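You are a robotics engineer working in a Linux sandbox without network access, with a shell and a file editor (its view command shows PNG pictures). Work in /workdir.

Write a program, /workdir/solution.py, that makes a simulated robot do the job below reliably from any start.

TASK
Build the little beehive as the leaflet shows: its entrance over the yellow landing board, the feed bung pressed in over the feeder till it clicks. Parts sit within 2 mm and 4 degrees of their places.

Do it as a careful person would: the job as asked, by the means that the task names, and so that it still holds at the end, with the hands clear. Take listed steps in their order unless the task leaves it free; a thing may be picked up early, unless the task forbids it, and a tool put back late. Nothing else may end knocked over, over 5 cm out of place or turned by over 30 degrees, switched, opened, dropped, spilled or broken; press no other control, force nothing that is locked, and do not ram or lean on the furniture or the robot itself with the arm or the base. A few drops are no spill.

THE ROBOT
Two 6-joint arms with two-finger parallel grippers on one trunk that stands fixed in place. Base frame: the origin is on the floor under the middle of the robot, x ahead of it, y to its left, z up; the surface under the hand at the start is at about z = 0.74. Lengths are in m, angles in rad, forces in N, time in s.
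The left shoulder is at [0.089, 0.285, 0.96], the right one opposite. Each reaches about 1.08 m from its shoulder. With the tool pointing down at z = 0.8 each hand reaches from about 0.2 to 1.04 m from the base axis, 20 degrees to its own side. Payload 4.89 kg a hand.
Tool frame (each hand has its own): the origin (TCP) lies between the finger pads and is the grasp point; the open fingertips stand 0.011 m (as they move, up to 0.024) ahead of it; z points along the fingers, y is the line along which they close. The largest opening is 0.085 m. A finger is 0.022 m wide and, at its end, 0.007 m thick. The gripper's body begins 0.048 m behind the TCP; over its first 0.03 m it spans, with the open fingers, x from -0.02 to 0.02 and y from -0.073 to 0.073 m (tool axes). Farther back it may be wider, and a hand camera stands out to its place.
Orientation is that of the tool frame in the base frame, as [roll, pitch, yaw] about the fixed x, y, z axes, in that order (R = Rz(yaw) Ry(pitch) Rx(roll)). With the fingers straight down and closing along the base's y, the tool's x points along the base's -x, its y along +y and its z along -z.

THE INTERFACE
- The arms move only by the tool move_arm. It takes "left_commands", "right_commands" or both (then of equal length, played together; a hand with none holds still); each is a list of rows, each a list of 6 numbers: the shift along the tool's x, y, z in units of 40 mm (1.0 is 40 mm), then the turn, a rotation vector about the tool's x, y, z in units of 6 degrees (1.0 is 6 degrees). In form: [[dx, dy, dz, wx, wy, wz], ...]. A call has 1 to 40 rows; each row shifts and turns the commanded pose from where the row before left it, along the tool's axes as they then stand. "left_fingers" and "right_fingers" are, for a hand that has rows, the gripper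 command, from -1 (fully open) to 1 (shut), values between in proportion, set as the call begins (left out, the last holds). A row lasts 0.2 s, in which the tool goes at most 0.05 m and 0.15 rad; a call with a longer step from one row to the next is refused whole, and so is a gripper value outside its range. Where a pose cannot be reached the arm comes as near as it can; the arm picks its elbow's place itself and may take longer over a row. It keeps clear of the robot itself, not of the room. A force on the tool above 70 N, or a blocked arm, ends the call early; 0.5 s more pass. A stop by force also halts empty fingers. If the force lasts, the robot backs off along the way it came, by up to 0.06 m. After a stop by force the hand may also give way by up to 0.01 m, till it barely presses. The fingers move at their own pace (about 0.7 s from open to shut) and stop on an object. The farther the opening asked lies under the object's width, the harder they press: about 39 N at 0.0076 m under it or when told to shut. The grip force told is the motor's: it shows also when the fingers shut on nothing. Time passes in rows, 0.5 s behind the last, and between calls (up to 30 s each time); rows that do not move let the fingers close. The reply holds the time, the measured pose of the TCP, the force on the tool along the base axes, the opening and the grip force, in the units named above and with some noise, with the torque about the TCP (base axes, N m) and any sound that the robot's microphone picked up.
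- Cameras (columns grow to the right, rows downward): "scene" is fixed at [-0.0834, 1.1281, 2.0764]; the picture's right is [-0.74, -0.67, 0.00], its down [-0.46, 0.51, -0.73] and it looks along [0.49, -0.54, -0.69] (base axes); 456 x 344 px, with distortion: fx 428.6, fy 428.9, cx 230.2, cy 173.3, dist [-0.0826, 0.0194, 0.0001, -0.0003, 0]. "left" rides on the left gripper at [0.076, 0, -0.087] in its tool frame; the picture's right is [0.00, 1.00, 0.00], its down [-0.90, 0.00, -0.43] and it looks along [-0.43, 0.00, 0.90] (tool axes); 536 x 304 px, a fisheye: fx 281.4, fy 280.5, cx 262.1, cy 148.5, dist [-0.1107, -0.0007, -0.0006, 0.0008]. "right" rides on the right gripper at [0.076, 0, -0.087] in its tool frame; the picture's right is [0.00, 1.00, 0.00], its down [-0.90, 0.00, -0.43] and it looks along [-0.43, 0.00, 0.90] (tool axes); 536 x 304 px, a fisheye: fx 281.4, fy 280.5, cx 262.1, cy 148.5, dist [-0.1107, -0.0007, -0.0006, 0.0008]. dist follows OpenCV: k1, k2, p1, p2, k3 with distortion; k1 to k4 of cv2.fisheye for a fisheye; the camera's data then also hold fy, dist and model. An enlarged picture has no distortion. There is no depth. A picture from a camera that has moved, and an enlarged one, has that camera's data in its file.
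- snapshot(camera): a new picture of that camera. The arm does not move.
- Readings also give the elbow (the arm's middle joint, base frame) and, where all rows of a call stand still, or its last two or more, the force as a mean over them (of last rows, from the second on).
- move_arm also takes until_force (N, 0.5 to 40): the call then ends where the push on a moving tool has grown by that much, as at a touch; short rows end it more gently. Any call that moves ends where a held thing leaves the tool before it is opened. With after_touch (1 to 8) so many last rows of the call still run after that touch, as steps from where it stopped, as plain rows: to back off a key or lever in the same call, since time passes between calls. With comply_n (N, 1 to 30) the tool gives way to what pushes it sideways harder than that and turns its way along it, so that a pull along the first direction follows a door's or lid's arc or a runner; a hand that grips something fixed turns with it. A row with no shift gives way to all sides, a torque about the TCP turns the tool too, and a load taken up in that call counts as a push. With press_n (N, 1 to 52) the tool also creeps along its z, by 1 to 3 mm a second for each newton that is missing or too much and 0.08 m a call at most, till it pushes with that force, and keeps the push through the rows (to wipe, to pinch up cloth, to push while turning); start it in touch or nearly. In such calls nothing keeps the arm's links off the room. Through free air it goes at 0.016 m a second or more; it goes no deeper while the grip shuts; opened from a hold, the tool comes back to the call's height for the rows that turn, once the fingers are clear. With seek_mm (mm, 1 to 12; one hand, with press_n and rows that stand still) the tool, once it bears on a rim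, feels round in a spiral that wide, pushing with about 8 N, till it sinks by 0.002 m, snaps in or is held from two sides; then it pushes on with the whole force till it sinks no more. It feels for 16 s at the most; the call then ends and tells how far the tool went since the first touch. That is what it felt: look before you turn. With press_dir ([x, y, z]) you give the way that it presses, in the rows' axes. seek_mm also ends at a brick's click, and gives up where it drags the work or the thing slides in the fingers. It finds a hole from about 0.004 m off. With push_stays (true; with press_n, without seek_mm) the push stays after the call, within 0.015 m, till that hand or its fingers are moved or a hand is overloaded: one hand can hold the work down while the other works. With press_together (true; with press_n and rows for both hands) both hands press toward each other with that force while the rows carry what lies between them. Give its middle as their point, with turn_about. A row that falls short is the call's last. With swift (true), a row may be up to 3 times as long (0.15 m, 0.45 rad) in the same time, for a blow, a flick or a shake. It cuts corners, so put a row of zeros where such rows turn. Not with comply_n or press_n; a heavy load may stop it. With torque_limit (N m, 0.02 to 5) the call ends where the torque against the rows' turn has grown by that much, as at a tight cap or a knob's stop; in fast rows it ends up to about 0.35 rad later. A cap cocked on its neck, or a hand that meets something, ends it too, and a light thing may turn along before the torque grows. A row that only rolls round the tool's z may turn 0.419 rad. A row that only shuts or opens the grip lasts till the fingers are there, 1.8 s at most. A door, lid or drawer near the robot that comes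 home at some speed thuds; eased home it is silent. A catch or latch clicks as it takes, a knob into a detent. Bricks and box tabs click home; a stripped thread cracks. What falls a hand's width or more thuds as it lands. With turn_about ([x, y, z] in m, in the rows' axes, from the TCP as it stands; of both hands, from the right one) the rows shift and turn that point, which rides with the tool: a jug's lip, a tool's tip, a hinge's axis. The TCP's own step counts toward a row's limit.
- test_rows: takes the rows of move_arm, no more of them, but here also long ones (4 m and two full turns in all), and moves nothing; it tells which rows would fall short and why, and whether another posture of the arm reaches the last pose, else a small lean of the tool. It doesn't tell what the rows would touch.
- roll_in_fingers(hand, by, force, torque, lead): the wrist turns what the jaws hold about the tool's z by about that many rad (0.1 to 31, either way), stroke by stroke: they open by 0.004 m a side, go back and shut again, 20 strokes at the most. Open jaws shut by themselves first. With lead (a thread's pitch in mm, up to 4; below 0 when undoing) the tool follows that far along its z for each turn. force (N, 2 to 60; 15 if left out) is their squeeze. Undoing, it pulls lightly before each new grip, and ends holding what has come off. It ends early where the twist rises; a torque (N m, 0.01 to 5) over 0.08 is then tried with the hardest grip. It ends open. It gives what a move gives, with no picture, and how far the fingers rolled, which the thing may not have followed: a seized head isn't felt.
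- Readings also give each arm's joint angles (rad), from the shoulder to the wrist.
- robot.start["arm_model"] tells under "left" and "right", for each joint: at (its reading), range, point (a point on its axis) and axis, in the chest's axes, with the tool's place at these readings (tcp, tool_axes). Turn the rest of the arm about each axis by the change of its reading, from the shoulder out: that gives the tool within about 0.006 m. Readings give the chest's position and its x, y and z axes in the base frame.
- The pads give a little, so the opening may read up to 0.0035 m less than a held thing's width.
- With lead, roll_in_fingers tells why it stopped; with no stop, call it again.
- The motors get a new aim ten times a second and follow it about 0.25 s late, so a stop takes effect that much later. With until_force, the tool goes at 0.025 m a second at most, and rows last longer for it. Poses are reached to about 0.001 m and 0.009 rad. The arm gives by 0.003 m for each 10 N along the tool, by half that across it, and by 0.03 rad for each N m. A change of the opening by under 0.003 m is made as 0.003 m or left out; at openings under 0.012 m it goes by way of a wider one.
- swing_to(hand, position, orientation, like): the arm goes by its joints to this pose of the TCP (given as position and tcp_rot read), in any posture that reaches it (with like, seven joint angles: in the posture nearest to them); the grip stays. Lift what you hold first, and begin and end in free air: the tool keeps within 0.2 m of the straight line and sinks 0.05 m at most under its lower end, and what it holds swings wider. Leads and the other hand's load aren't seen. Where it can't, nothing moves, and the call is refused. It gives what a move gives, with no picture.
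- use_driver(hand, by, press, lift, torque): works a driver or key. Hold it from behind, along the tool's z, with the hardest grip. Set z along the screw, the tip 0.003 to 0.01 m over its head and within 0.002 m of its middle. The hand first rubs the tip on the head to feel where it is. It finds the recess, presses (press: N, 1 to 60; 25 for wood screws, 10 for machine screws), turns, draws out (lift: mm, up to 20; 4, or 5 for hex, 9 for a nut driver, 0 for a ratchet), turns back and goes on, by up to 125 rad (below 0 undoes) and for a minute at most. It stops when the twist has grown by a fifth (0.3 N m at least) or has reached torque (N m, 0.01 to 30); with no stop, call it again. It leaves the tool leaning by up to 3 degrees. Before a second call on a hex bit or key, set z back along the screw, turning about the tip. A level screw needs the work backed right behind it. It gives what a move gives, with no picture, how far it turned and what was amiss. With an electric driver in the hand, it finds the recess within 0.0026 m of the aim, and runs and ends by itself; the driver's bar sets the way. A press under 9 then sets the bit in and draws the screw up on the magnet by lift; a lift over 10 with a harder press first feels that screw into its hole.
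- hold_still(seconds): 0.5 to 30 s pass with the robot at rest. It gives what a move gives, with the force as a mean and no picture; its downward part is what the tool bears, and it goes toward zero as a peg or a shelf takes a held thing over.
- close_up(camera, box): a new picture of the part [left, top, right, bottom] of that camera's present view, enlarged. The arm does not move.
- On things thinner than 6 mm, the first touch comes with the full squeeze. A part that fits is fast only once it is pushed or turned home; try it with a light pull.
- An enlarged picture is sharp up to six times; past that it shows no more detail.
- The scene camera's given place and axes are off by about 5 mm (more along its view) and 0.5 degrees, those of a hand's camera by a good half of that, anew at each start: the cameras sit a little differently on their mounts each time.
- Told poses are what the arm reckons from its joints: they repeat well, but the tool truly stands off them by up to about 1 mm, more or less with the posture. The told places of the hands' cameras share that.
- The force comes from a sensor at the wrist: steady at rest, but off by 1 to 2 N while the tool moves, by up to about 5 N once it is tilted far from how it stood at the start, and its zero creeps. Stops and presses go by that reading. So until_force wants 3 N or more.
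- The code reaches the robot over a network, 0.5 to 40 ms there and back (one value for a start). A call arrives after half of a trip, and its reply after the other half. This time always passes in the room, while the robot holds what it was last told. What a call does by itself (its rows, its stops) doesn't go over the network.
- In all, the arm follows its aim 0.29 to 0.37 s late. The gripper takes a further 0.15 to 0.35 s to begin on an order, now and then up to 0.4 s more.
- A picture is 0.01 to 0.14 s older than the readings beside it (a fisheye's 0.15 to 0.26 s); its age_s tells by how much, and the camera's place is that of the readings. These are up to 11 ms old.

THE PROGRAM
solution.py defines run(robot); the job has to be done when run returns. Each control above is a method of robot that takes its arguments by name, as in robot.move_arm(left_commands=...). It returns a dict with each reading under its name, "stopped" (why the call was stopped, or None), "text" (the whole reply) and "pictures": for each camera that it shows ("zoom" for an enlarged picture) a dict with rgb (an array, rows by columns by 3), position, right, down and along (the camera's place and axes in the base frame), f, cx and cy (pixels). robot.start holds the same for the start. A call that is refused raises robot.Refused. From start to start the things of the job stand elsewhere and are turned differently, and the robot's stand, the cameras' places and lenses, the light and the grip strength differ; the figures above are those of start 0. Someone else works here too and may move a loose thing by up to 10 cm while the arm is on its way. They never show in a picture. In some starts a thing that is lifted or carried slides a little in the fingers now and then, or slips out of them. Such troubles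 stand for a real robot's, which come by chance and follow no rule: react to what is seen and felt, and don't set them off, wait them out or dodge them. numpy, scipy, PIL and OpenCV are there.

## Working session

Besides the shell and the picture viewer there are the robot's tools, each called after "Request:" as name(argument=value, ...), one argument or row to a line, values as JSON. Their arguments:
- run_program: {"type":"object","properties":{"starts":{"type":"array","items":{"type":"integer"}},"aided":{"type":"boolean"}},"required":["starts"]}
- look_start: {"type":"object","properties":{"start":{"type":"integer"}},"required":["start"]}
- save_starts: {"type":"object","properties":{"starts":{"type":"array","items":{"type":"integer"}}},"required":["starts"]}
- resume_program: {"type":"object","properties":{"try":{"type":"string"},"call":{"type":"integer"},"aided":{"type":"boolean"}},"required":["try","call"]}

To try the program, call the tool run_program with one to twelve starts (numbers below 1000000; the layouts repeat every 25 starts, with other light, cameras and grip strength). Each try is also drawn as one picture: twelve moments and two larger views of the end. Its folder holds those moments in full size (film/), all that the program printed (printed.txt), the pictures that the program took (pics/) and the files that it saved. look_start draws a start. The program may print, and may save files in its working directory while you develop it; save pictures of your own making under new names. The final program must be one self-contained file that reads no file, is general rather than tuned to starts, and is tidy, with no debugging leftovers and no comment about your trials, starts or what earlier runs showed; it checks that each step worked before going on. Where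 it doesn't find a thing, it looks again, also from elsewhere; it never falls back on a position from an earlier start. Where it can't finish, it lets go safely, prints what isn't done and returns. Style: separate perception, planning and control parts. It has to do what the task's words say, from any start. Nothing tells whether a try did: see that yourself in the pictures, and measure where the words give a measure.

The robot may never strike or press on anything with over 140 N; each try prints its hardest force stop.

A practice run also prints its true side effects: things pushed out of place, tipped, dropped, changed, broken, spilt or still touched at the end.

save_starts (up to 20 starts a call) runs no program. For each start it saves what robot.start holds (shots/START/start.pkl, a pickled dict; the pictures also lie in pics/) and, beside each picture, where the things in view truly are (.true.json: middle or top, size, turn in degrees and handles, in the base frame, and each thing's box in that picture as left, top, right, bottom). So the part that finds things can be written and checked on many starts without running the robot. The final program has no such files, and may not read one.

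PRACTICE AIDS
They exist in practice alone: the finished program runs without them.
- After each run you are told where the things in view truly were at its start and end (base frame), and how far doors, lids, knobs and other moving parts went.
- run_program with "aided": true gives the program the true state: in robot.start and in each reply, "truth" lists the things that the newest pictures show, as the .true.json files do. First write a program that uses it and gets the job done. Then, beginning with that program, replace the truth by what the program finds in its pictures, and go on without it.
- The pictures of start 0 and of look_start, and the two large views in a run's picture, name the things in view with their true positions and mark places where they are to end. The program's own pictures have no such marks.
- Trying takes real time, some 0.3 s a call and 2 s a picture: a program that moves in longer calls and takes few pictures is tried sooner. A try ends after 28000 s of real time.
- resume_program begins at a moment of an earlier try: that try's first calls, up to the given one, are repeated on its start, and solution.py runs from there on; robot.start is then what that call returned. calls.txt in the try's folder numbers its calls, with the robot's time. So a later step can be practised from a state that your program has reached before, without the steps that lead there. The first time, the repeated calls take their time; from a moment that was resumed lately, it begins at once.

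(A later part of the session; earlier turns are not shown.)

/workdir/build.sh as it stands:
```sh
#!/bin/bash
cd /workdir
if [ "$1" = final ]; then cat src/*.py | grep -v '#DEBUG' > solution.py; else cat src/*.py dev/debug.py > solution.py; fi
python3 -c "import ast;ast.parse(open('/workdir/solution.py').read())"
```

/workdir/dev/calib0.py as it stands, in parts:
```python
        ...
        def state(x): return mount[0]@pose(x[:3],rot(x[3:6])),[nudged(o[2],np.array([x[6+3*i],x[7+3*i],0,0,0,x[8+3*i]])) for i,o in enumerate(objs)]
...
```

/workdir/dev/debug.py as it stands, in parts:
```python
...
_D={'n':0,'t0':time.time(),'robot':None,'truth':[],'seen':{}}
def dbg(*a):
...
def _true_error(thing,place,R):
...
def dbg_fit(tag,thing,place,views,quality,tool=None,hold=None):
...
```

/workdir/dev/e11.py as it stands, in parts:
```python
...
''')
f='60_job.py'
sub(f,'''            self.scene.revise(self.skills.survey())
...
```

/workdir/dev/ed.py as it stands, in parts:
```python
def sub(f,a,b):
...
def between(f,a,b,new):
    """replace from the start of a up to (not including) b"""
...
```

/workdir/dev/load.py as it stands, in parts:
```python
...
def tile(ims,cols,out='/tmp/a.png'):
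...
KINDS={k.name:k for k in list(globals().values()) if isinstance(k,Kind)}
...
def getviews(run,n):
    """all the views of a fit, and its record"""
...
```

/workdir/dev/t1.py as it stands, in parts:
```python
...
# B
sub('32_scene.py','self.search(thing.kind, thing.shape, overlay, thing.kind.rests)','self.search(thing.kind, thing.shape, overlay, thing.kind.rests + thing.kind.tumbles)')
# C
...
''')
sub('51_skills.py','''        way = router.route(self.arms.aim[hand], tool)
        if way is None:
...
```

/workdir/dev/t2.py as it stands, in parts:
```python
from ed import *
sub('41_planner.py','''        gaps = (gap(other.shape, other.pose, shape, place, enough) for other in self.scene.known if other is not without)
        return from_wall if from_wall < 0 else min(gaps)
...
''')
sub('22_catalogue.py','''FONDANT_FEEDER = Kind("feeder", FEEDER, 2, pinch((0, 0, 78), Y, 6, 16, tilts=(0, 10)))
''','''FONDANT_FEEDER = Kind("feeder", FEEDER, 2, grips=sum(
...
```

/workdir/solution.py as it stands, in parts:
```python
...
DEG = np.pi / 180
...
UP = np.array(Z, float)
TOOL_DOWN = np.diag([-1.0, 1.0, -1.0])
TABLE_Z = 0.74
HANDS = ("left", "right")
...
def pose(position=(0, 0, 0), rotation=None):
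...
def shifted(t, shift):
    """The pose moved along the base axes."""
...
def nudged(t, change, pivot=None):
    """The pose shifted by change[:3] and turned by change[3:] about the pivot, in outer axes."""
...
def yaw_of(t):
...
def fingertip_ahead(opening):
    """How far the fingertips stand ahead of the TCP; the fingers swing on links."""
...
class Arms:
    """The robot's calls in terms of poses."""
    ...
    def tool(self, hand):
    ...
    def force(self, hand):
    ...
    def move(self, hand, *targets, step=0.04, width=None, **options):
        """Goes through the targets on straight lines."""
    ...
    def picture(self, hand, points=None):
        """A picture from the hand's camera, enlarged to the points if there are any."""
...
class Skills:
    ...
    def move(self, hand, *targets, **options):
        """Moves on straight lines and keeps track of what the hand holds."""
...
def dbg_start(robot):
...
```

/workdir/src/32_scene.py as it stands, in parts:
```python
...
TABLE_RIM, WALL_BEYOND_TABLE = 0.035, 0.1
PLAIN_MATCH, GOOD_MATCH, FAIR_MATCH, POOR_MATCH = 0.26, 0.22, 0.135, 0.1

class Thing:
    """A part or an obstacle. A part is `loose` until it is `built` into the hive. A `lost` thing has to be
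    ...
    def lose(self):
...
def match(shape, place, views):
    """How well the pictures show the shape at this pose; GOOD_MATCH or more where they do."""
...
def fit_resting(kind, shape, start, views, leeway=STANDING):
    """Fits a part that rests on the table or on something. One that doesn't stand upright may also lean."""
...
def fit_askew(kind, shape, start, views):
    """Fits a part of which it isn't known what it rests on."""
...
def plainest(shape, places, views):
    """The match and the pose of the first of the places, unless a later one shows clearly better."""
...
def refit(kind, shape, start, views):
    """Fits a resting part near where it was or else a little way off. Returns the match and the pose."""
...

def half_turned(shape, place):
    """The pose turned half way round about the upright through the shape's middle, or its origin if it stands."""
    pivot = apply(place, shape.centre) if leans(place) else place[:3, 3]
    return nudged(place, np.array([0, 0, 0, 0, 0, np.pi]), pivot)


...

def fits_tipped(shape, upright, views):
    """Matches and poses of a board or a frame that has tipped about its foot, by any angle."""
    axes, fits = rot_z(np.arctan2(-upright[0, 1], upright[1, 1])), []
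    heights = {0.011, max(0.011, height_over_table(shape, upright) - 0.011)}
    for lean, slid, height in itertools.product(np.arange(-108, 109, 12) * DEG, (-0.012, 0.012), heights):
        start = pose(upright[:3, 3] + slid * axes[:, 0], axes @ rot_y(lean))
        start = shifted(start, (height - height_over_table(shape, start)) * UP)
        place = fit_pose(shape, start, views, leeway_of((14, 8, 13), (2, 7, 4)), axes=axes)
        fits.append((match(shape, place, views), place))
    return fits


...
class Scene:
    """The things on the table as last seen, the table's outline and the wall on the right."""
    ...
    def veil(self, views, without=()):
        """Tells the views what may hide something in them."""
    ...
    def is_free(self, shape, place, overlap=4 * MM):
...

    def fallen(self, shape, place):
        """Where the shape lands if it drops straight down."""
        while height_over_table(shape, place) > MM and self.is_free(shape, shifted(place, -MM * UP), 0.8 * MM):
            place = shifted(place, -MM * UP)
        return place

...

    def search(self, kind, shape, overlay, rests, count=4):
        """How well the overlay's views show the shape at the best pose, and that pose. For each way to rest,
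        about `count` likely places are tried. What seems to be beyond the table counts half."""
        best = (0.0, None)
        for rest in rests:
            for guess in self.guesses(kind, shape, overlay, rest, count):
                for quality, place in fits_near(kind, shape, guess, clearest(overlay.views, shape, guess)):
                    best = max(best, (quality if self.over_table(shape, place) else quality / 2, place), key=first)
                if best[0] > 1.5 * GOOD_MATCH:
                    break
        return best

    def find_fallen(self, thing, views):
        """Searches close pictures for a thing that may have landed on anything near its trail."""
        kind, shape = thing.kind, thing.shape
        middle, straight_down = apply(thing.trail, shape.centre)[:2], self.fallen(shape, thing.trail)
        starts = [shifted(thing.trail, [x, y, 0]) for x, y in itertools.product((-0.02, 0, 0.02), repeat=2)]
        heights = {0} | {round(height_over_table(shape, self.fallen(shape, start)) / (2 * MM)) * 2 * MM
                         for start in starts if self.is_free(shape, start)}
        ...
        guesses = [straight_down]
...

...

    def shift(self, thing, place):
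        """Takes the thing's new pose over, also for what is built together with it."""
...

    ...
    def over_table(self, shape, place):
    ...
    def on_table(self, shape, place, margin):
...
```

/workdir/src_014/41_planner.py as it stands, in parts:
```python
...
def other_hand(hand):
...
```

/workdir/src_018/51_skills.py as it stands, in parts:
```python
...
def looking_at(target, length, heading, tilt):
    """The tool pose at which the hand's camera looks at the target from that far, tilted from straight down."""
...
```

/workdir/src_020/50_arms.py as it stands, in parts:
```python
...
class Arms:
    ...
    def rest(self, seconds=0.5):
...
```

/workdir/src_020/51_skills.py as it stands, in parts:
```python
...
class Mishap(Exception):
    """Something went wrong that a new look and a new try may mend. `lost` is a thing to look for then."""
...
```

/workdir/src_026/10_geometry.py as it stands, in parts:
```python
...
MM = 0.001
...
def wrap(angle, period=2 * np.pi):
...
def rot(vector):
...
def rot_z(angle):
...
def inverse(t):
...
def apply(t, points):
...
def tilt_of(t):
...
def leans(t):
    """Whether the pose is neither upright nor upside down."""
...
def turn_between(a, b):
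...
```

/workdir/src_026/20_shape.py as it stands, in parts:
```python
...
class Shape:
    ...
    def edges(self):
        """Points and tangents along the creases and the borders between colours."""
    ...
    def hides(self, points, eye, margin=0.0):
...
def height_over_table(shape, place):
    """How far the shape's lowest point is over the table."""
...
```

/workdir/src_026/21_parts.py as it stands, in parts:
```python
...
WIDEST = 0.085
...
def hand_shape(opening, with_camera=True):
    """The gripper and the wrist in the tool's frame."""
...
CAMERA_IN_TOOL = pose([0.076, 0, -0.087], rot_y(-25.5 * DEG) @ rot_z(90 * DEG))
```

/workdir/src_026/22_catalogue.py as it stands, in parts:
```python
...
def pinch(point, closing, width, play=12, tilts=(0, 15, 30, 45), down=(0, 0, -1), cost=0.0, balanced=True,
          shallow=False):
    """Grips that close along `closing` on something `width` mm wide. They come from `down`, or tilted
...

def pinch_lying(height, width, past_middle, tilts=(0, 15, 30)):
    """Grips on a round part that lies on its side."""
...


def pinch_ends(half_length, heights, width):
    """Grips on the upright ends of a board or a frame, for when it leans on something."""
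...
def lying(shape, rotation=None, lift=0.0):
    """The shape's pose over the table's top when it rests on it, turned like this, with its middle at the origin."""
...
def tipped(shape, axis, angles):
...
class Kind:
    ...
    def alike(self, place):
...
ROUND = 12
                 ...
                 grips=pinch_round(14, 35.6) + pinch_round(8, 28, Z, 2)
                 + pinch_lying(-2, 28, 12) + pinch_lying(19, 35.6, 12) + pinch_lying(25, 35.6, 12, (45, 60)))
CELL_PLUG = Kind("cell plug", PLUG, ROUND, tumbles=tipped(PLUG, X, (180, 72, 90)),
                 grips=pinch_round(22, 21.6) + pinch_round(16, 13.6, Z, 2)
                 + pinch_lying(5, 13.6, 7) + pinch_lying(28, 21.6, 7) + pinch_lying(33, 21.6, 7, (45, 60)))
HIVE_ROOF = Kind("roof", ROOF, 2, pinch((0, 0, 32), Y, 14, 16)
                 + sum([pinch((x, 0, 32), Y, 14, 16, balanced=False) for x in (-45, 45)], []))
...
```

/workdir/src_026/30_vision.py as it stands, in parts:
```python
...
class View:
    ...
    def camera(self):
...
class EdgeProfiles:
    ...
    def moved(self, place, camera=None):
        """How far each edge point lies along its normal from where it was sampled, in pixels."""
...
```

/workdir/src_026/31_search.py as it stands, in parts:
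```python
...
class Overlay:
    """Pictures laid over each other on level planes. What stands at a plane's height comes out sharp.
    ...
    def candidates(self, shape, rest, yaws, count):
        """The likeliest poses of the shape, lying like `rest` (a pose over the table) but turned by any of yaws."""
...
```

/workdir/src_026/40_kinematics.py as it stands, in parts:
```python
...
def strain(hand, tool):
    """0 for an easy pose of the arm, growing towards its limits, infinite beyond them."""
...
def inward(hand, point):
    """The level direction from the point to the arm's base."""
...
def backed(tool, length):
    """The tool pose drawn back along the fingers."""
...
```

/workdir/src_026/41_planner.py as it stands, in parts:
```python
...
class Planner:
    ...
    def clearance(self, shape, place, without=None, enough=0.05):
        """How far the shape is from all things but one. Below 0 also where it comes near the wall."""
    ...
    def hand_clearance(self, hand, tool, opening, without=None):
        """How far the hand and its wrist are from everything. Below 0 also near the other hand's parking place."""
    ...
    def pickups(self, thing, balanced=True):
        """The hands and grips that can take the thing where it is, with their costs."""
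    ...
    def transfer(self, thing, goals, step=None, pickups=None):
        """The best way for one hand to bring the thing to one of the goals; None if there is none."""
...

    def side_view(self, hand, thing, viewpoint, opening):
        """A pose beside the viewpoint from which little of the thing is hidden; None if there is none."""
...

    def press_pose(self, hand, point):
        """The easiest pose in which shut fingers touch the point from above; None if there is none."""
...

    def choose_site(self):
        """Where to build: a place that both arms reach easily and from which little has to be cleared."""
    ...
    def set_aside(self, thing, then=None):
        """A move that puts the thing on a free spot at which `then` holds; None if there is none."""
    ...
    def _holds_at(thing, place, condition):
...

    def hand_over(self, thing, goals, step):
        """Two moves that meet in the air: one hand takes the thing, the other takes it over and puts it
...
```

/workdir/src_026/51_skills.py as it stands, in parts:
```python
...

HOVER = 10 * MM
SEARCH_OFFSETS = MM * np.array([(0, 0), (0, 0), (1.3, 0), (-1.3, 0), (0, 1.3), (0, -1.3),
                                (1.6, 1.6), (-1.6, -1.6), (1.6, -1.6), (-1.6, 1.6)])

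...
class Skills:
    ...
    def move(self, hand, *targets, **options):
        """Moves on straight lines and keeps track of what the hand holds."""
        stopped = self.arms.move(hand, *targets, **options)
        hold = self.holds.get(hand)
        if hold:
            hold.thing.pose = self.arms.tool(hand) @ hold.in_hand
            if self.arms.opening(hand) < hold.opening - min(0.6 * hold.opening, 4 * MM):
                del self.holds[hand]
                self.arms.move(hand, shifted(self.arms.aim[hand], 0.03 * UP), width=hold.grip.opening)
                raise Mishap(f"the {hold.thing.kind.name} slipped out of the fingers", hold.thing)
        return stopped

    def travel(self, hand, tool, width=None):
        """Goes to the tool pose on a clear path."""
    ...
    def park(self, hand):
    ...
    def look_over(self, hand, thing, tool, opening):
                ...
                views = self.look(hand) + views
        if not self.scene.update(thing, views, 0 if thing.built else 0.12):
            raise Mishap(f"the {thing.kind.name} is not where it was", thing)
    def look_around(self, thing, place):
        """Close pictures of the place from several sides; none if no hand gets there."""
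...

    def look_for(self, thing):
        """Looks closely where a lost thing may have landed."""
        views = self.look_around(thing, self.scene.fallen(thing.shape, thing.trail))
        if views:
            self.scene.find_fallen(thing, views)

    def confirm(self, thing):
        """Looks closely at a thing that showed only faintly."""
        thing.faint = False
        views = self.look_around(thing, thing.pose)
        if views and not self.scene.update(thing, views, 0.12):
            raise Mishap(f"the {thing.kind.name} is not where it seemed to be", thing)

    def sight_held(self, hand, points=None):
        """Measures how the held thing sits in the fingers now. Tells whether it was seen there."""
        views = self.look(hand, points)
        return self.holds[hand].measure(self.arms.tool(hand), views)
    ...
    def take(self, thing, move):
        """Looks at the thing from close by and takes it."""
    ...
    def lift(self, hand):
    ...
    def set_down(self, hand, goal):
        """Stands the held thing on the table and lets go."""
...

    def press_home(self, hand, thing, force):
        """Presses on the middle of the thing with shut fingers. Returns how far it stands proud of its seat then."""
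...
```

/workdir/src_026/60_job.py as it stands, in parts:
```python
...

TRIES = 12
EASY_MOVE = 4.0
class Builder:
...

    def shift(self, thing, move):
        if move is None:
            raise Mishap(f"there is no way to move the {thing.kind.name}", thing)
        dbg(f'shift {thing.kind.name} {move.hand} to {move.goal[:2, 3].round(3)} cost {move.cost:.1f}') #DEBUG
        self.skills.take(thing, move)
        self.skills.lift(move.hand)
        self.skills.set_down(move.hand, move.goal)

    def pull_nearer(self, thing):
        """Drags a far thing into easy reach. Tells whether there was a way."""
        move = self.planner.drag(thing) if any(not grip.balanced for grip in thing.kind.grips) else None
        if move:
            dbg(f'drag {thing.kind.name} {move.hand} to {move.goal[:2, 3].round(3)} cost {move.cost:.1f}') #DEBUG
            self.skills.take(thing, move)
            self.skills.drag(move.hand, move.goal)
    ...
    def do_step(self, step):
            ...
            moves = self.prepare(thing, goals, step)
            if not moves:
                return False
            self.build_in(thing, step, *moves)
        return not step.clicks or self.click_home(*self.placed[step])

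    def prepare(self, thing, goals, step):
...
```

Request:
resume_program(
  try="027_start69",
  call=73,
  aided=true,
)

```text
start 69: the program ran to its end; ended at 209 s after 34 calls; force stops 0; side effects: none; picture: runs/028_start69/film.png
truly, at the start (base frame, m): hive floor middle [0.907, -0.029, 0.75], turned 146.0 degrees; mesh screen middle [0.715, -0.122, 0.749], turned -98.0 degrees; hive body middle [1.105, 0.187, 0.795], turned 179.0 degrees; entrance slide middle [0.875, 0.398, 0.745], turned 180.0 degrees; division board middle [0.735, 0.132, 0.796], turned -90.0 degrees; wax frame middle [0.735, 0.27, 0.788], turned -90.0 degrees; wax frame middle [0.735, 0.224, 0.788], turned -90.0 degrees; wax frame middle [0.735, 0.178, 0.788], turned -90.0 degrees; fondant feeder middle [0.695, 0.01, 0.788], turned -161.0 degrees; crown board middle [0.723, -0.298, 0.755], turned 85.0 degrees; cell plug middle [0.701, -0.516, 0.757], turned 45.0 degrees; hive roof middle [0.937, -0.297, 0.764], turned 9.0 degrees; feed bung middle [0.723, -0.566, 0.753], turned 2.0 degrees; frame rack middle [0.735, 0.22, 0.751], turned -90.0 degrees; bung block middle [0.745, -0.475, 0.752], turned -90.0 degrees
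truly, at the end (base frame, m): hive floor middle [0.907, -0.029, 0.75], turned 146.0 degrees; mesh screen middle [0.715, -0.122, 0.749], turned -98.0 degrees; hive body middle [1.105, 0.187, 0.795], turned 179.0 degrees; entrance slide middle [0.875, 0.398, 0.745], turned 180.0 degrees; division board middle [0.735, 0.132, 0.796], turned -90.0 degrees; wax frame middle [0.735, 0.27, 0.788], turned -90.0 degrees; wax frame middle [0.735, 0.224, 0.788], turned -90.0 degrees; wax frame middle [0.735, 0.178, 0.788], turned -90.0 degrees; fondant feeder middle [0.725, 0.449, 0.759], turned -1.0 degrees; crown board middle [0.723, -0.298, 0.755], turned 85.0 degrees; cell plug middle [0.701, -0.516, 0.757], turned 45.0 degrees; hive roof middle [0.937, -0.297, 0.764], turned 9.0 degrees; feed bung middle [0.723, -0.566, 0.753], turned 2.0 degrees; frame rack middle [0.735, 0.22, 0.751], turned -90.0 degrees; bung block middle [0.745, -0.475, 0.752], turned -90.0 degrees
  feeder [0.743, 0.44, 0.759] -9.0 90 tool [0.4804 0.3602 1.0807] 180 [-0.2 -0.6 -0.1] None
pressed 0.06 5
  feeder [0.743, 0.44, 0.759] 35.0 90 tool [0.7436 0.4389 0.7969] 180 [-0.6 -0.3  1.1] stopped in row 7 (left hand): the force on the tool changed by as much as was asked; the commanded pose now lies on the row's line, as far along as the tool got
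  feeder [0.737, 0.443, 0.759] 27.0 90 tool [0.713  0.449  0.7972] 180 [ 0.1 -0.9  0.1] None
  feeder [0.737, 0.443, 0.759] -2.0 90 tool [0.7127 0.4485 0.7971] -146 [-0.7 -0.5  0.1] None
  feeder [0.737, 0.443, 0.759] -7.0 90 tool [0.7132 0.4493 0.8264] -146 [-0.9  0.  -0.3] None
pressed 0.08 10
  feeder [0.737, 0.443, 0.759] -4.0 90 tool [0.7376 0.4419 0.7923] -180 [-1.5 -1.7  6.2] stopped in row 8 (left hand): the force on the tool changed by as much as was asked; the commanded pose now lies on the row's line, as far along as the tool got
  feeder [0.724, 0.448, 0.759] 142.0 90 tool [0.7069 0.452  0.7908] 180 [ 0.9 -0.3  2.4] None
  feeder [0.725, 0.449, 0.759] 35.0 90 tool [0.7064 0.4522 0.7907] -146 [-0.4 -0.1  3.3] None
  feeder [0.725, 0.449, 0.759] -1.0 90 tool [0.7067 0.4516 0.8205] -146 [-0.2 -1.2 -0.2] None
pressed 0.0 5
  feeder [0.725, 0.449, 0.759] 1.0 90 tool [0.7249 0.4487 0.8021] -180 [ 0.  -0.3  0.4] stopped in row 7 (left hand): the force on the tool changed by as much as was asked; the commanded pose now lies on the row's line, as far along as the tool got
  feeder [0.725, 0.449, 0.759] -1.0 90 tool [0.6948 0.4591 0.8022] -180 [ 0.2 -0.5 -0.3] None
  feeder [0.725, 0.449, 0.759] -1.0 90 tool [0.6949 0.4589 0.8022] -145 [-0.1  0.2 -0.8] None
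  feeder [0.725, 0.449, 0.759] -1.0 90 tool [0.6948 0.459  0.8317] -145 [-0.2 -0.2 -0.5] None
```

```bash
cd /workdir; ./build.sh; cat >> solution.py <<'EOF'
def run(robot):
    robot=dbg_start(robot)
    st=dict(robot.hold_still(seconds=0.5)); st['pictures']={h:robot.snapshot(camera=h)['pictures'][h] for h in HANDS}; robot.start=st
    A=Arms(robot); h='left'; ims=[]
    def truth():
        t=robot.snapshot(camera='scene')['truth']; t=t['things'] if isinstance(t,dict) else t
        f=[x for x in t if 'feeder' in x['name']][0]; print('  feeder',f['centre'],'tool',A.tool(h)[:3,3].round(4),round(yaw_of(A.tool(h))/DEG),A.force(h),(A.state['stopped'] or '')[:30]); return np.array(f['centre'])
    def look():
        A.move(h,pose([0.74,0.45,0.92],TOOL_DOWN),width=0.085); ims.append(A.picture(h).rgb)
    c=truth(); look()
    for w,F,way in ((0.06,6,-1),(0.08,12,1),(0.0,6,-1)):
        top=pose([c[0],c[1],TABLE_Z+0.038+fingertip_ahead(w)],TOOL_DOWN)
        A.move(h,shifted(top,0.06*UP),width=w); A.move(h,shifted(top,0.012*UP))
        A.move(h,shifted(top,-0.01*UP),step=0.003,until_force=4); A.move(h,A.aim[h],A.aim[h],press_n=F); print('pressed',w,F); truth()
        A.move(h,shifted(A.aim[h],[0.03*way,0.0,0]),step=0.004,press_n=F); truth()
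        A.move(h,nudged(A.aim[h],np.r_[0,0,0,0,0,0.6]),step=0.01,press_n=F); c=truth()
        A.move(h,shifted(A.aim[h],0.03*UP)); look()
    cv2.imwrite('x.png',np.vstack([np.hstack(ims[:2]),np.hstack(ims[2:])])[:,:,::-1])
EOF
```

```text
(no output)
```

Request:
resume_program(
  try="027_start69",
  call=73,
  aided=true,
)

```text
start 69: the program ran to its end; ended at 220 s after 46 calls; force stops 0; side effects: none; picture: runs/029_start69/film.png
truly, at the start (base frame, m): hive floor middle [0.907, -0.029, 0.75], turned 146.0 degrees; mesh screen middle [0.715, -0.122, 0.749], turned -98.0 degrees; hive body middle [1.105, 0.187, 0.795], turned 179.0 degrees; entrance slide middle [0.875, 0.398, 0.745], turned 180.0 degrees; division board middle [0.735, 0.132, 0.796], turned -90.0 degrees; wax frame middle [0.735, 0.27, 0.788], turned -90.0 degrees; wax frame middle [0.735, 0.224, 0.788], turned -90.0 degrees; wax frame middle [0.735, 0.178, 0.788], turned -90.0 degrees; fondant feeder middle [0.695, 0.01, 0.788], turned -161.0 degrees; crown board middle [0.723, -0.298, 0.755], turned 85.0 degrees; cell plug middle [0.701, -0.516, 0.757], turned 45.0 degrees; hive roof middle [0.937, -0.297, 0.764], turned 9.0 degrees; feed bung middle [0.723, -0.566, 0.753], turned 2.0 degrees; frame rack middle [0.735, 0.22, 0.751], turned -90.0 degrees; bung block middle [0.745, -0.475, 0.752], turned -90.0 degrees
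truly, at the end (base frame, m): hive floor middle [0.907, -0.029, 0.75], turned 146.0 degrees; mesh screen middle [0.715, -0.122, 0.749], turned -98.0 degrees; hive body middle [1.105, 0.187, 0.795], turned 179.0 degrees; entrance slide middle [0.875, 0.398, 0.745], turned 180.0 degrees; division board middle [0.735, 0.132, 0.796], turned -90.0 degrees; wax frame middle [0.735, 0.27, 0.788], turned -90.0 degrees; wax frame middle [0.735, 0.224, 0.788], turned -90.0 degrees; wax frame middle [0.735, 0.178, 0.788], turned -90.0 degrees; fondant feeder middle [0.711, 0.44, 0.759], turned 11.0 degrees; crown board middle [0.723, -0.298, 0.755], turned 85.0 degrees; cell plug middle [0.701, -0.516, 0.757], turned 45.0 degrees; hive roof middle [0.937, -0.297, 0.764], turned 9.0 degrees; feed bung middle [0.723, -0.566, 0.753], turned 2.0 degrees; frame rack middle [0.735, 0.22, 0.751], turned -90.0 degrees; bung block middle [0.745, -0.475, 0.752], turned -90.0 degrees
  feeder [0.743, 0.44, 0.759] tool [0.4804 0.3602 1.0807] 180 [-0.2 -0.6 -0.4] 
pressed 0.06 6
  feeder [0.743, 0.44, 0.759] tool [0.7432 0.439  0.7968] 180 [-1.1 -0.9  4.7] 
  feeder [0.719, 0.441, 0.759] tool [0.7137 0.4386 0.7967] 180 [ 1.  -0.7  4.4] 
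  feeder [0.719, 0.441, 0.759] tool [0.7128 0.4388 0.7967] -146 [ 0.4 -1.4  6. ] 
pressed 0.08 12
  feeder [0.719, 0.441, 0.759] tool [0.7193 0.4408 0.7893] -180 [ 0.7 -0.2  7.3] 
  feeder [0.733, 0.442, 0.759] tool [0.7293 0.4416 0.7925] -180 [-0.2 -0.3  0.6] stopped in row 5 (left hand): 
  feeder [0.732, 0.441, 0.759] tool [0.7307 0.4419 0.7905] -146 [-2.  -0.9 18.9] 
pressed 0.0 6
  feeder [0.732, 0.441, 0.759] tool [0.7318 0.441  0.8019] -180 [-1.  -0.7  5.2] 
  feeder [0.711, 0.442, 0.759] tool [0.7025 0.441  0.8021] -180 [ 1.9 -0.8  5.2] 
  feeder [0.711, 0.44, 0.759] tool [0.7013 0.4415 0.8021] -146 [-1.   1.8  6.7]
```

View /workdir/runs/029_start69/x.png

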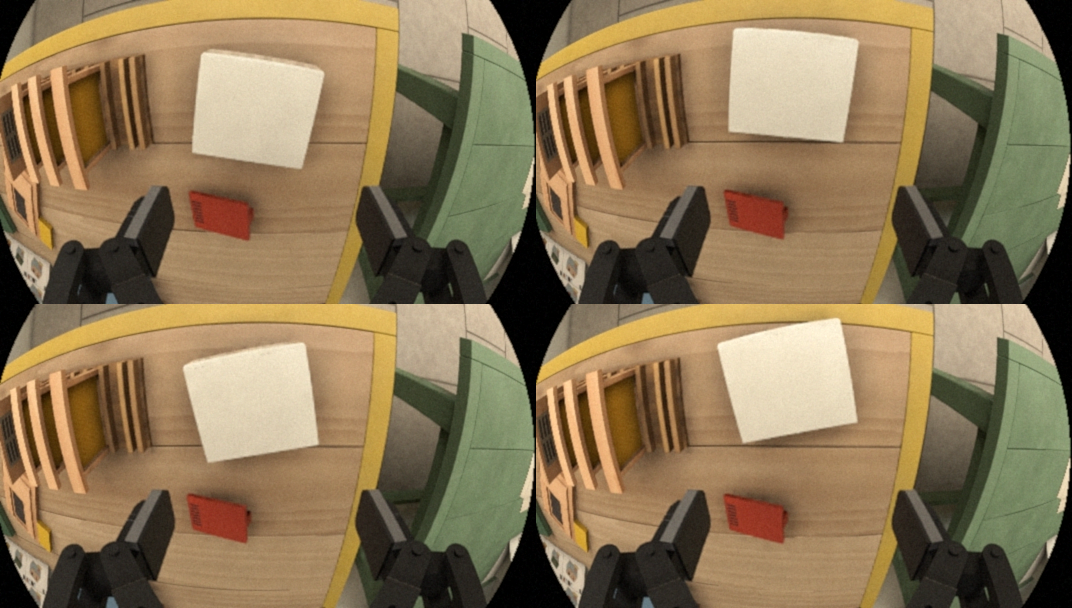

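```bash
cd /workdir; cat runs/029_start69/moves.txt | cut -c1-330 | sed -n 9,18p
```

```text
187.9 left 5 {'left_fingers': -1.0} [0.7398, 0.4504, 0.92] F [-0.7, -0.5, -0.3] [0.06, -0.09, 0.0] w 0.0852 0.0  
190.5 left 2 {'left_fingers': -0.8823529411764706} [0.7189, 0.4412, 0.8512] F [-0.6, -0.2, 0.1] [0.03, -0.07, -0.02] w 0.0804 0.1  
191.5 left 2 {} [0.7188, 0.4412, 0.804] F [-0.8, -0.7, 0.8] [0.1, -0.11, 0.01] w 0.0804 0.1  
193.5 left 8 {'until_force': 4} [0.7195, 0.4412, 0.7909] F [-0.2, -0.1, 0.6] [0.03, -0.04, 0.01] w 0.0804 0.1 stopped in row 7 (left hand): the force on the tool changed by as much as was asked; the commanded pose now li 
194.9 left 1 {'press_n': 12} [0.7193, 0.4408, 0.7893] F [0.7, -0.2, 7.3] [0.01, 0.08, -0.02] w 0.084 3.0  
196.3 left 8 {'press_n': 12} [0.7293, 0.4416, 0.7925] F [-0.2, -0.3, 0.6] [0.05, -0.02, 0.0] w 0.0804 0.1 stopped in row 5 (left hand): the held thing left the tool; the commanded pose is now the measured one 
201.2 left 16 {'press_n': 12} [0.7307, 0.4419, 0.7905] F [-2.0, -0.9, 18.9] [-0.02, 0.15, -0.03] w 0.0801 13.1  
202.0 left 1 {} [0.7297, 0.4413, 0.814] F [0.0, -0.4, -0.8] [0.03, 0.01, 0.01] w 0.0813 1.6 stopped in row 1 (left hand): the held thing left the tool; the commanded pose is now the measured one 
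203.8 left 6 {'left_fingers': -1.0} [0.7393, 0.4497, 0.9207] F [0.5, 0.2, -1.1] [-0.03, 0.1, -0.01] w 0.0849 0.0  
206.4 left 2 {'left_fingers': 1.0} [0.7314, 0.4408, 0.8631] F [-0.1, -0.5, 0.2] [0.07, 0.01, 0.0] w 0.0 22.0  
```

```bash
cd /workdir/dev; cat > t5.py <<'EOF'
from ed import *
between('32_scene.py','def half_turned','def fits_tipped','''def spun(shape, place, angle):
    """The pose turned about the upright through the shape's middle, or through its origin if it stands."""
    pivot = apply(place, shape.centre) if leans(place) else place[:3, 3]
    return nudged(place, np.array([0, 0, 0, 0, 0, angle]), pivot)


def fits_near(kind, shape, guess, views, ways=None):
    """Matches and poses of a resting part fitted near the guess, spun in so many ways, or in two if that matters."""
    angles = np.linspace(0, 2 * np.pi, ways or (2 if kind.turns == 1 else 1), endpoint=False)
    places = [fit_resting(kind, shape, spun(shape, guess, angle), views) for angle in angles if views]
    return [(match(shape, place, views), place) for place in places]


''')
between('32_scene.py','    def fallen(self','    def search(self','''    def is_borne(self, shape, place):
        """Whether the table or a thing is close under the shape."""
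        return height_over_table(shape, place) < 10 * MM or not self.is_free(shape, shifted(place, -8 * MM * UP), 0)

    def fallen(self, shape, place):
        """Where the shape lands if it drops straight down."""
        while height_over_table(shape, place) > MM and self.is_free(shape, shifted(place, -MM * UP), 0.8 * MM):
            place = shifted(place, -MM * UP)
        return place

    def landing_heights(self, shape, trail):
        """The heights over the table at which the shape may have come to lie near the trail."""
        starts = [shifted(trail, [x, y, 0]) for x, y in itertools.product((-0.02, 0, 0.02), repeat=2)]
        heights = [height_over_table(shape, self.fallen(shape, s)) for s in starts if self.is_free(shape, s)]
        for other in self.known:
            corners = apply(other.pose, other.shape.corners)
            if np.linalg.norm((corners.mean(0) - trail[:3, 3])[:2]) < FALL_REACH + other.shape.radius:
                heights.append(corners[:, 2].max() - TABLE_Z)
        kept = [0.0]
        for height in sorted(heights):
            kept += [height] if kept[-1] + 5 * MM < height < height_over_table(shape, trail) + 0.03 else []
        return kept

    def guesses(self, kind, shape, overlay, rest, count):
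        """Free poses at which the overlay shows something like the shape, lying like `rest`:
        up to `count` over the table and up to two beyond what is known of it."""
        turns = 1 if leans(rest) else kind.turns
        yaws = np.arange(0, 1 if turns == ROUND else 360 / turns, 5) * DEG
        found = overlay.candidates(shape, rest, yaws, 15 * count)
        for side, most in ((True, count), (False, 2)):
            yield from itertools.islice((place for place in found if self.over_table(shape, place) == side
                                         and self.is_free(shape, place) and self.is_borne(shape, place)), most)

''')
between('32_scene.py','    def find_fallen','    def shift(self','''    def search_fallen(self, thing, views, trail):
        """How well close pictures show a thing that may have landed anyhow near the trail, and its pose."""
        kind, shape = thing.kind, thing.shape
        middle, straight_down = apply(trail, shape.centre)[:2], self.fallen(shape, trail)
        overlay = Overlay(self.veil(views, [thing]), middle - FALL_REACH, middle + FALL_REACH, masked=False)

        def batches():
            yield fits_near(kind, shape, straight_down, views) + fits_at(0.0, kind.rests + kind.tumbles)
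            if kind.tips:
                yield fits_tipped(shape, straight_down, views)
            heights = self.landing_heights(shape, trail)
            yield from (fits_at(height, kind.rests + kind.tumbles) for height in heights[1:])
            if kind.tips:
                yield from (fits_at(height, tipped(shape, Y, (22, 45, 67))) for height in heights)

        def fits_at(height, rests):
            guesses = (self.guesses(kind, shape, overlay, lying(shape, rest[:3, :3], height), 2) for rest in rests)
            return [fit for guess in itertools.chain(*guesses) for fit in fits_near(kind, shape, guess, views)]

        fits = []
        for batch in batches():
            fits = sorted(fits + [fit for fit in batch if self.is_free(shape, fit[1], 8 * MM)], key=first, reverse=True)
            if fits and fits[0][0] > CLEAR_MATCH:
                break
        if fits and leans(fits[0][1]):
            fits = sorted(fits + fits_near(kind, shape, fits[0][1], views, 4), key=first, reverse=True)
        places = [place for _, place in fits[:3]] or [straight_down]
        dbg(f'  fallen {kind.name}', np.round([q for q, _ in fits[:6]], 2)) #DEBUG
        return plainest(shape, places[:1] + [fit_askew(kind, shape, place, views) for place in places], views)

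    def update(self, thing, views, may_have_moved=False):
        """Fits a resting thing anew, and searches around if it may have moved. Tells whether it was found."""
        kind, shape = thing.kind, thing.shape
        quality, place = refit(kind, shape, thing.pose, self.veil(views))
        if may_have_moved and quality < CLEAR_MATCH:
            if thing.misses:
                other, elsewhere = self.search_fallen(thing, views, shifted(thing.pose, 5 * MM * UP))
            else:
                middle = apply(thing.pose, shape.centre)[:2]
                overlay = Overlay(self.veil(views, [thing]), middle - FALL_REACH, middle + FALL_REACH)
                other, elsewhere = self.search(kind, shape, overlay, kind.rests + kind.tumbles)
            if other > max(1.15 * quality, thing.least_new_match):
                turned = [elsewhere] if leans(elsewhere) else kind.alike(elsewhere)
                quality, place = other, min(turned, key=lambda p: turn_between(p, thing.pose))
        dbg_fit('update', thing, place, views, quality) #DEBUG
        if quality > thing.least_match:
            self.shift(thing, place)
        return quality > thing.least_match

''')
sub('32_scene.py','PLAIN_MATCH, GOOD_MATCH, FAIR_MATCH, POOR_MATCH = 0.26, 0.22, 0.135, 0.1','CLEAR_MATCH, PLAIN_MATCH, GOOD_MATCH, FAIR_MATCH, POOR_MATCH = 0.33, 0.26, 0.22, 0.135, 0.1\nFALL_REACH = 0.12')
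sub('32_scene.py','if best[0] > 1.5 * GOOD_MATCH:','if best[0] > CLEAR_MATCH:')
sub('51_skills.py','self.scene.update(thing, views, 0 if thing.built else 0.12)','self.scene.update(thing, views, not thing.built)')
sub('51_skills.py','self.scene.update(thing, views, 0.12)','self.scene.update(thing, views, may_have_moved=True)')
between('51_skills.py','    def look_for','    def confirm','''    def look_for(self, thing):
        """Looks closely where a lost thing may have landed and, unless that settles it, at what looked most like it."""
        best, trail = (0.0, None), thing.trail
        for _ in range(2):
            views = self.look_around(thing, self.scene.fallen(thing.shape, trail))
            if not views:
                break
            quality, trail = self.scene.search_fallen(thing, views, trail)
            dbg_fit(f'fallen h{height_over_table(thing.shape, trail) / MM:.0f} tilt {tilt_of(trail) / DEG:.0f}', thing, trail, views, quality) #DEBUG
            best = max(best, (quality, trail), key=first)
            if quality > PLAIN_MATCH:
                break
        if best[0] > thing.least_new_match:
            thing.pose, thing.lost = best[1], False

''')
sub('51_skills.py','''        stopped = self.arms.move(hand, *targets, **options)
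        hold = self.holds.get(hand)
''','''        start, hold = self.arms.tool(hand), self.holds.get(hand)
        stopped = self.arms.move(hand, *targets, **options)
''')
sub('51_skills.py','''                del self.holds[hand]
                self.arms''','''                del self.holds[hand]
                back = (start - self.arms.tool(hand))[:3, 3] * [1, 1, 0]
                hold.thing.pose = shifted(hold.thing.pose, back * SLIP_LAG / (np.linalg.norm(back) + SLIP_LAG))
                self.arms''')
sub('51_skills.py','HOVER = 10 * MM\n','HOVER = 10 * MM\nSLIP_LAG = 0.07  # about how far the hand goes on before a slip is felt\n')
# lookouts that see the place
between('41_planner.py','    def side_view','    def press_pose','''    def hidden_share(self, thing, place, tool):
        """How much of the thing at the place the other things hide from the hand's camera."""
        points, eye = apply(place, thing.shape.edges[0][::5]), (tool @ CAMERA_IN_TOOL)[:3, 3]
        return np.any([other.shape.hides(*(apply(inverse(other.pose), p) for p in (points, eye)))
                       for other in self.scene.known if other is not thing], axis=0).mean()

    def side_view(self, hand, thing, viewpoint, opening):
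        """A pose beside the viewpoint from which little of the thing is hidden; None if there is none."""
        options = []
        for aside, back in itertools.product((0.09, -0.09), (0.0, 0.04)):
            tool = viewpoint @ pose([0, aside, -back])
            if strain(hand, tool) < np.inf and self.hand_clearance(hand, tool, opening) > 20 * MM:
                options.append((self.hidden_share(thing, thing.pose, tool) + back + 0.05 * strain(hand, tool), tool))
        return min(options, key=first)[1] if options else None

    def lookouts(self, thing, place):
        """A hand, and three poses from which it looks from different sides at where the thing is thought to be."""
        target, options = apply(place, thing.shape.centre), [(np.inf, None, [])]
        length = 0.19 + thing.shape.radius + 0.02 * (thing.misses % 3)
        for hand in HANDS:
            tools = [looking_at(target, length, (heading + 15 * thing.misses) * DEG, tilt * DEG)
                     for heading in range(0, 360, 45) for tilt in (12, 24, 36)]
            stations = [(strain(hand, tool) + 5 * self.hidden_share(thing, place, tool),
                         (tool @ CAMERA_IN_TOOL)[:3, 3], tool) for tool in tools
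                        if strain(hand, tool) < np.inf and self.hand_clearance(hand, tool, WIDEST) > 0.03]
            for three in itertools.combinations(stations, 3):
                spread = min(np.linalg.norm(a[1] - b[1]) for a, b in itertools.combinations(three, 2))
                total = sum(cost - 25 * eye[2] for cost, eye, _ in three) - 30 * spread
                options.append((total, hand, [tool for _, _, tool in three]))
        return min(options, key=first)[1:]

''')
EOF
python3 t5.py; awk 'length>120 && !/#DEBUG/' ../src/*.py; cat > ff.py <<'EOF'
from load import *
import load,time
def case(run,n):
    vs,kind,before,after,d=getviews(run,n)
    sc=Scene()
    for b,l,h,p in d['hidden'][1:]:
        k=[k for k in KINDS.values() if k.shape.low.shape==l.shape and np.allclose(k.shape.low,l)]
        sc.things.append(Thing(k[0],p))
    th=Thing(kind,before); th.lose(); sc.things.append(th)
    for v in vs: v.hidden[0]=(hand_shape(v.opening,False),v.tool)
    return vs,sc,th,d
if __name__=='__main__':
    ims=[]
    for a in sys.argv[1:]:
        run,n=a.split(':'); n=int(n)
        vs,sc,th,d=case(run,n); t0=time.time()
        q,place=sc.search_fallen(th,vs,th.pose if 'fallen' in d['tag'] else shifted(th.pose,0.005*UP))
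        load._D['truth']=d['truth']; print(a,th.kind.name,f'q{q:.2f} h{height_over_table(th.shape,place)/MM:.0f} tilt {tilt_of(place)/DEG:.0f}',load._true_error(th,place,np.eye(3)),f'{time.time()-t0:.0f}s',flush=True)
        for v in vs[:3]: ims.append(overlay(v,[(th.shape,place)],1))
    tile(ims,3)
EOF
export OMP_NUM_THREADS=1; (python3 ff.py 027_start61:39 027_start61:41 027_start61:42 027_start61:44 027_start66:38 024_start51:49 > /tmp/p1.txt 2>&1 & python3 ff.py 027_start69:6 027_start69:55 027_start69:56 027_start69:62 027_start69:65 027_start64:71 027_start77:25 025_start59:66 025_start59:72 025_start76:35 > /tmp/p2.txt 2>&1; wait); cat /tmp/p1.txt /tmp/p2.txt
```

```text
  fallen wax frame [0.32 0.32 0.25 0.17 0.16 0.14]
027_start61:39 wax frame q0.32 h21 tilt 91  | err[-0.2  0.1  1. ] yaw -68.4 tilt 90 32s
  fallen wax frame [0.35 0.35 0.23 0.17 0.15 0.07]
027_start61:41 wax frame q0.35 h22 tilt 91  | err[-0.3 -0.5  1.5] yaw -42.8 tilt 90 19s
  fallen wax frame [0.36 0.36 0.25 0.14 0.08]
027_start61:42 wax frame q0.36 h20 tilt 87  | err[ 0.  -0.1  0.5] yaw -27.5 tilt 90 2s
  fallen wax frame [0.33 0.33 0.3  0.28 0.27 0.27]
027_start61:44 wax frame q0.33 h22 tilt 90  | err[-0.   0.1  0.6] yaw -19.1 tilt 90 8s
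  fallen wax frame [0.39 0.37 0.36 0.13 0.12 0.1 ]
027_start66:38 wax frame q0.39 h15 tilt 26  | err[-0.2  0.1  0.1] yaw 0.3 tilt 27 12s
  fallen wax frame [0.31 0.23 0.09 0.09 0.09 0.08]
024_start51:49 wax frame q0.31 h-8 tilt 99  | err[ 0.1 -0.2  0.5] yaw 0.3 tilt 99 36s
  fallen feeder [0.27 0.26 0.26 0.19 0.17 0.13]
027_start69:6 feeder q0.27 h-2 tilt 93  | err[-2.5 -0.4  1.1] yaw -15.5 tilt 90 5s
  fallen feeder [0.4  0.27 0.27 0.23 0.2  0.1 ]
027_start69:55 feeder q0.40 h-0 tilt 90  | err[-0.4 -0.   0.1] yaw -41.4 tilt 90 3s
  fallen feeder [0.43 0.27 0.24 0.23 0.21 0.11]
027_start69:56 feeder q0.43 h0 tilt 90  | err[-0.5 -0.4  0.2] yaw 31.9 tilt 90 3s
  fallen feeder [0.37 0.3  0.28 0.28 0.22 0.15]
027_start69:62 feeder q0.37 h-1 tilt 91  | err[ 0.2 -0.1 -0.4] yaw 38.4 tilt 90 6s
  fallen feeder [0.34 0.21 0.21 0.19 0.18 0.08]
027_start69:65 feeder q0.34 h-0 tilt 90  | err[-0.7 -0.1  0. ] yaw -31.1 tilt 90 4s
  fallen feed bung [0.32 0.09 0.09 0.08 0.06 0.04]
027_start64:71 feed bung q0.32 h-0 tilt 0  | err[0.6 0.  0.3] yaw 7.0 tilt 0 5s
  fallen entrance slide [0.57 0.57 0.57 0.27 0.2  0.18]
027_start77:25 entrance slide q0.57 h-0 tilt 73  | err[ 0.6 -0.1  0.5] yaw -0.3 tilt 73 10s
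  fallen cell plug [0.34 0.33 0.33 0.1  0.1  0.06]
025_start59:66 cell plug q0.34 h0 tilt 70  | err[-0.1 -0.7  0.1] yaw 2.8 tilt 69 3s
  fallen cell plug [0.32 0.31 0.31 0.2  0.18 0.14]
025_start59:72 cell plug q0.32 h0 tilt 90  | err[ 0.7 -0.6 -0.2] yaw 0.7 tilt 91 4s
  fallen feeder [0.27 0.14 0.11 0.11 0.1  0.06]
025_start76:35 feeder q0.27 h-0 tilt 0  | err[ 0.2  0.2 -0.3] yaw 0.3 tilt 0 9s
```

```bash
cd /workdir/dev; cat > t6.py <<'EOF'
from ed import *
between('41_planner.py','    def press_pose','    def choose_site','''    def press_pose(self, hand, thing, way=(0, 0, 0)):
        """The easiest pose in which shut fingers touch the middle of the thing from above and can go that way
        with it; None if there is none."""
        corners, options = apply(thing.pose, thing.shape.corners), []
        point = np.r_[corners.mean(0)[:2], corners[:, 2].max()]
        for tilt, yaw in itertools.product((0, 15 * DEG), np.arange(0, 360, 30) * DEG):
            tool = pose(point, rot(tilt * np.cross(inward(hand, point), -UP)) @ rot_z(yaw) @ TOOL_DOWN)
            tool = backed(tool, fingertip_ahead(0))
            tool[2, 3] += point[2] - TABLE_Z - height_over_table(hand_shape(0), tool)
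            poses = [shifted(tool, shift) for shift in (0.04 * UP, *np.linspace((0, 0, 0), way, 4))]
            if all(self.hand_clearance(hand, p, 0, thing) > 3 * MM for p in poses):
                options.append((max(strain(hand, p) for p in poses) + 10 * tilt + 0.1 * abs(wrap(yaw)), tool))
        cost, tool = min(options, key=first, default=(np.inf, None))
        return tool if cost < np.inf else None

''')
sub('41_planner.py','''    def hand_over(self''','''    def slide(self, thing):
        """For a thing that lies flat where no grip takes it: a hand, its pose with the fingertips on the thing,
        and a shift over the table to where a grip does. None if there is none."""
        shape, start = thing.shape, thing.pose
        if not leans(start) or thing.kind.turns == ROUND or height_over_table(shape, start) > 3 * MM:
            return None
        least = min(8 * MM, self.clearance(shape, start, thing) - MM)
        for length, heading in itertools.product(np.arange(0.04, 0.17, 0.03), np.arange(0, 360, 30) * DEG):
            way = rot_z(heading)[:, 0] * length
            places = [shifted(start, share * way) for share in np.linspace(0.2, 1, 9)]
            if (self.scene.on_table(shape, places[-1], -TABLE_RIM / 2)
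                    and all(self.clearance(shape, place, thing) >= least for place in places)
                    and all(self._holds_at(thing, place, lambda: self.pickups(thing)) for place in places[5::3])):
                for hand in HANDS:
                    tool = self.press_pose(hand, thing, way)
                    if tool is not None:
                        return hand, tool, way
        return None

    def hand_over(self''')
between('51_skills.py','    def press_home',None,'''    def press(self, hand, tool, force):
        """Comes down on the tool pose with shut fingers, until they press with that force."""
        self.park(other_hand(hand))
        self.travel(hand, shifted(tool, 0.03 * UP), 0)
        self.move(hand, shifted(tool, -0.022 * UP), step=0.002, until_force=force)

    def press_home(self, hand, thing, force):
        """Presses on the middle of the thing. Returns how far it stands proud of its seat then."""
        tool = self.planner.press_pose(hand, thing)
        if tool is None:
            raise Mishap(f"the {thing.kind.name} is out of reach")
        self.press(hand, tool, force)
        proud = (self.arms.tool(hand) - tool)[2, 3]
        dbg(f'  pressed to {proud / MM:.1f}', self.arms.clicks) #DEBUG
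        self.move(hand, shifted(tool, 0.04 * UP))
        return proud

    def slide(self, thing, hand, tool, way):
        """Slides a thing that lies flat over the table, with the fingertips pressed on it. It lags a little."""
        dbg(f'slide {thing.kind.name} {hand} by {(way / MM).round()}') #DEBUG
        self.press(hand, tool, 4)
        self.move(hand, self.arms.aim[hand], press_n=5)
        self.move(hand, shifted(self.arms.aim[hand], way), step=0.004, press_n=5)
        self.move(hand, shifted(tool, way + 0.04 * UP))
        thing.pose = shifted(thing.pose, 0.85 * way)
''')
sub('60_job.py','''        if not moves:
            self.shift(thing, self.planner.set_aside(thing, lambda: self.planner.transfer(thing, goals, step))
                       or self.planner.set_aside(thing))
        return moves
''','''        if not moves:
            move = self.planner.set_aside(thing, lambda: self.planner.transfer(thing, goals, step))
            self.shift(thing, move or self.planner.set_aside(thing))
        return moves
''')
between('60_job.py','    def shift(self','    def pull_nearer','''    def shift(self, thing, move):
        """Makes the move. If there is none, slides the thing to where it can be taken."""
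        if move:
            dbg(f'shift {thing.kind.name} {move.hand} to {move.goal[:2, 3].round(3)} tilt {tilt_of(move.goal) / DEG:.0f} cost {move.cost:.1f}') #DEBUG
            self.skills.take(thing, move)
            self.skills.lift(move.hand)
            self.skills.set_down(move.hand, move.goal)
            return
        sliding = self.planner.slide(thing)
        if sliding is None:
            raise Mishap(f"there is no way to move the {thing.kind.name}", thing)
        self.skills.slide(thing, *sliding)

''')
sub('60_job.py','TRIES = 12','TRIES = 16')
between('22_catalogue.py','def pinch_lying','def pinch_ends','''def pinch_lying(height, width, past_middle, tilts=(0, 15, 30), closing=X, cost=2):
    """Grips on a round part that lies on its side."""
    return pinch((0, -past_middle, height), closing, width, tilts=tilts, down=(0, -1, 0), cost=cost)


''')
sub('22_catalogue.py','+ pinch_lying(25, 35.6, 12, (45, 60)))','+ pinch_lying(25, 35.6, 12, (45, 60))\n                 + pinch_lying(13.5, 27, 10, closing=Z, cost=4))')
sub('22_catalogue.py','+ pinch_lying(33, 21.6, 7, (45, 60)))','+ pinch_lying(33, 21.6, 7, (45, 60))\n                 + pinch_lying(17.5, 35, 4, closing=Z, cost=4))')
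EOF
python3 t6.py; awk 'length>120 && !/#DEBUG/' ../src/*.py; grep -n "def pinch" -A12 ../src/22_catalogue.py | sed -n 1,14p; sed -n '/^FEED_BUNG/,/^HIVE_ROOF/p' ../src/22_catalogue.py
```

```text
13:def pinch(point, closing, width, play=12, tilts=(0, 15, 30, 45), down=(0, 0, -1), cost=0.0, balanced=True,
14-          shallow=False):
15-    """Grips that close along `closing` on something `width` mm wide. They come from `down`, or tilted
16-    from it about the closing line, and their fingertips go as deep as the point (mm)."""
17-    grips, down = [], np.array(down, float)
18-    for tilt, side in itertools.product({sign * t * DEG for t in tilts for sign in (1, -1)}, (1, -1)):
19-        across = side * np.array(closing, float)
20-        along = rot(tilt * across) @ down
21-        tip = (np.array(point) - down * (11 * abs(np.sin(tilt)) + 6 * np.cos(tilt)) + 6 * along) * MM
22-        tool = pose(tip - along * fingertip_ahead(width * MM), np.c_[np.cross(across, along), across, along])
23-        effort = cost + 3 * tilt ** 2 + abs(tilt) * (6 if shallow else 1)
24-        grips.append(Grip(tool, width * MM, min(width + play, 85) * MM, effort, balanced, shallow))
25-    return grips
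--
FEED_BUNG = Kind("feed bung", BUNG, ROUND, tumbles=tipped(BUNG, X, (180, 90)),
                 grips=pinch_round(14, 35.6) + pinch_round(8, 28, Z, 2)
                 + pinch_lying(-2, 28, 12) + pinch_lying(19, 35.6, 12) + pinch_lying(25, 35.6, 12, (45, 60))
                 + pinch_lying(13.5, 27, 10, closing=Z, cost=4))
CELL_PLUG = Kind("cell plug", PLUG, ROUND, tumbles=tipped(PLUG, X, (180, 72, 90)),
                 grips=pinch_round(22, 21.6) + pinch_round(16, 13.6, Z, 2)
                 + pinch_lying(5, 13.6, 7) + pinch_lying(28, 21.6, 7) + pinch_lying(33, 21.6, 7, (45, 60))
                 + pinch_lying(17.5, 35, 4, closing=Z, cost=4))
HIVE_ROOF = Kind("roof", ROOF, 2, pinch((0, 0, 32), Y, 14, 16)
```

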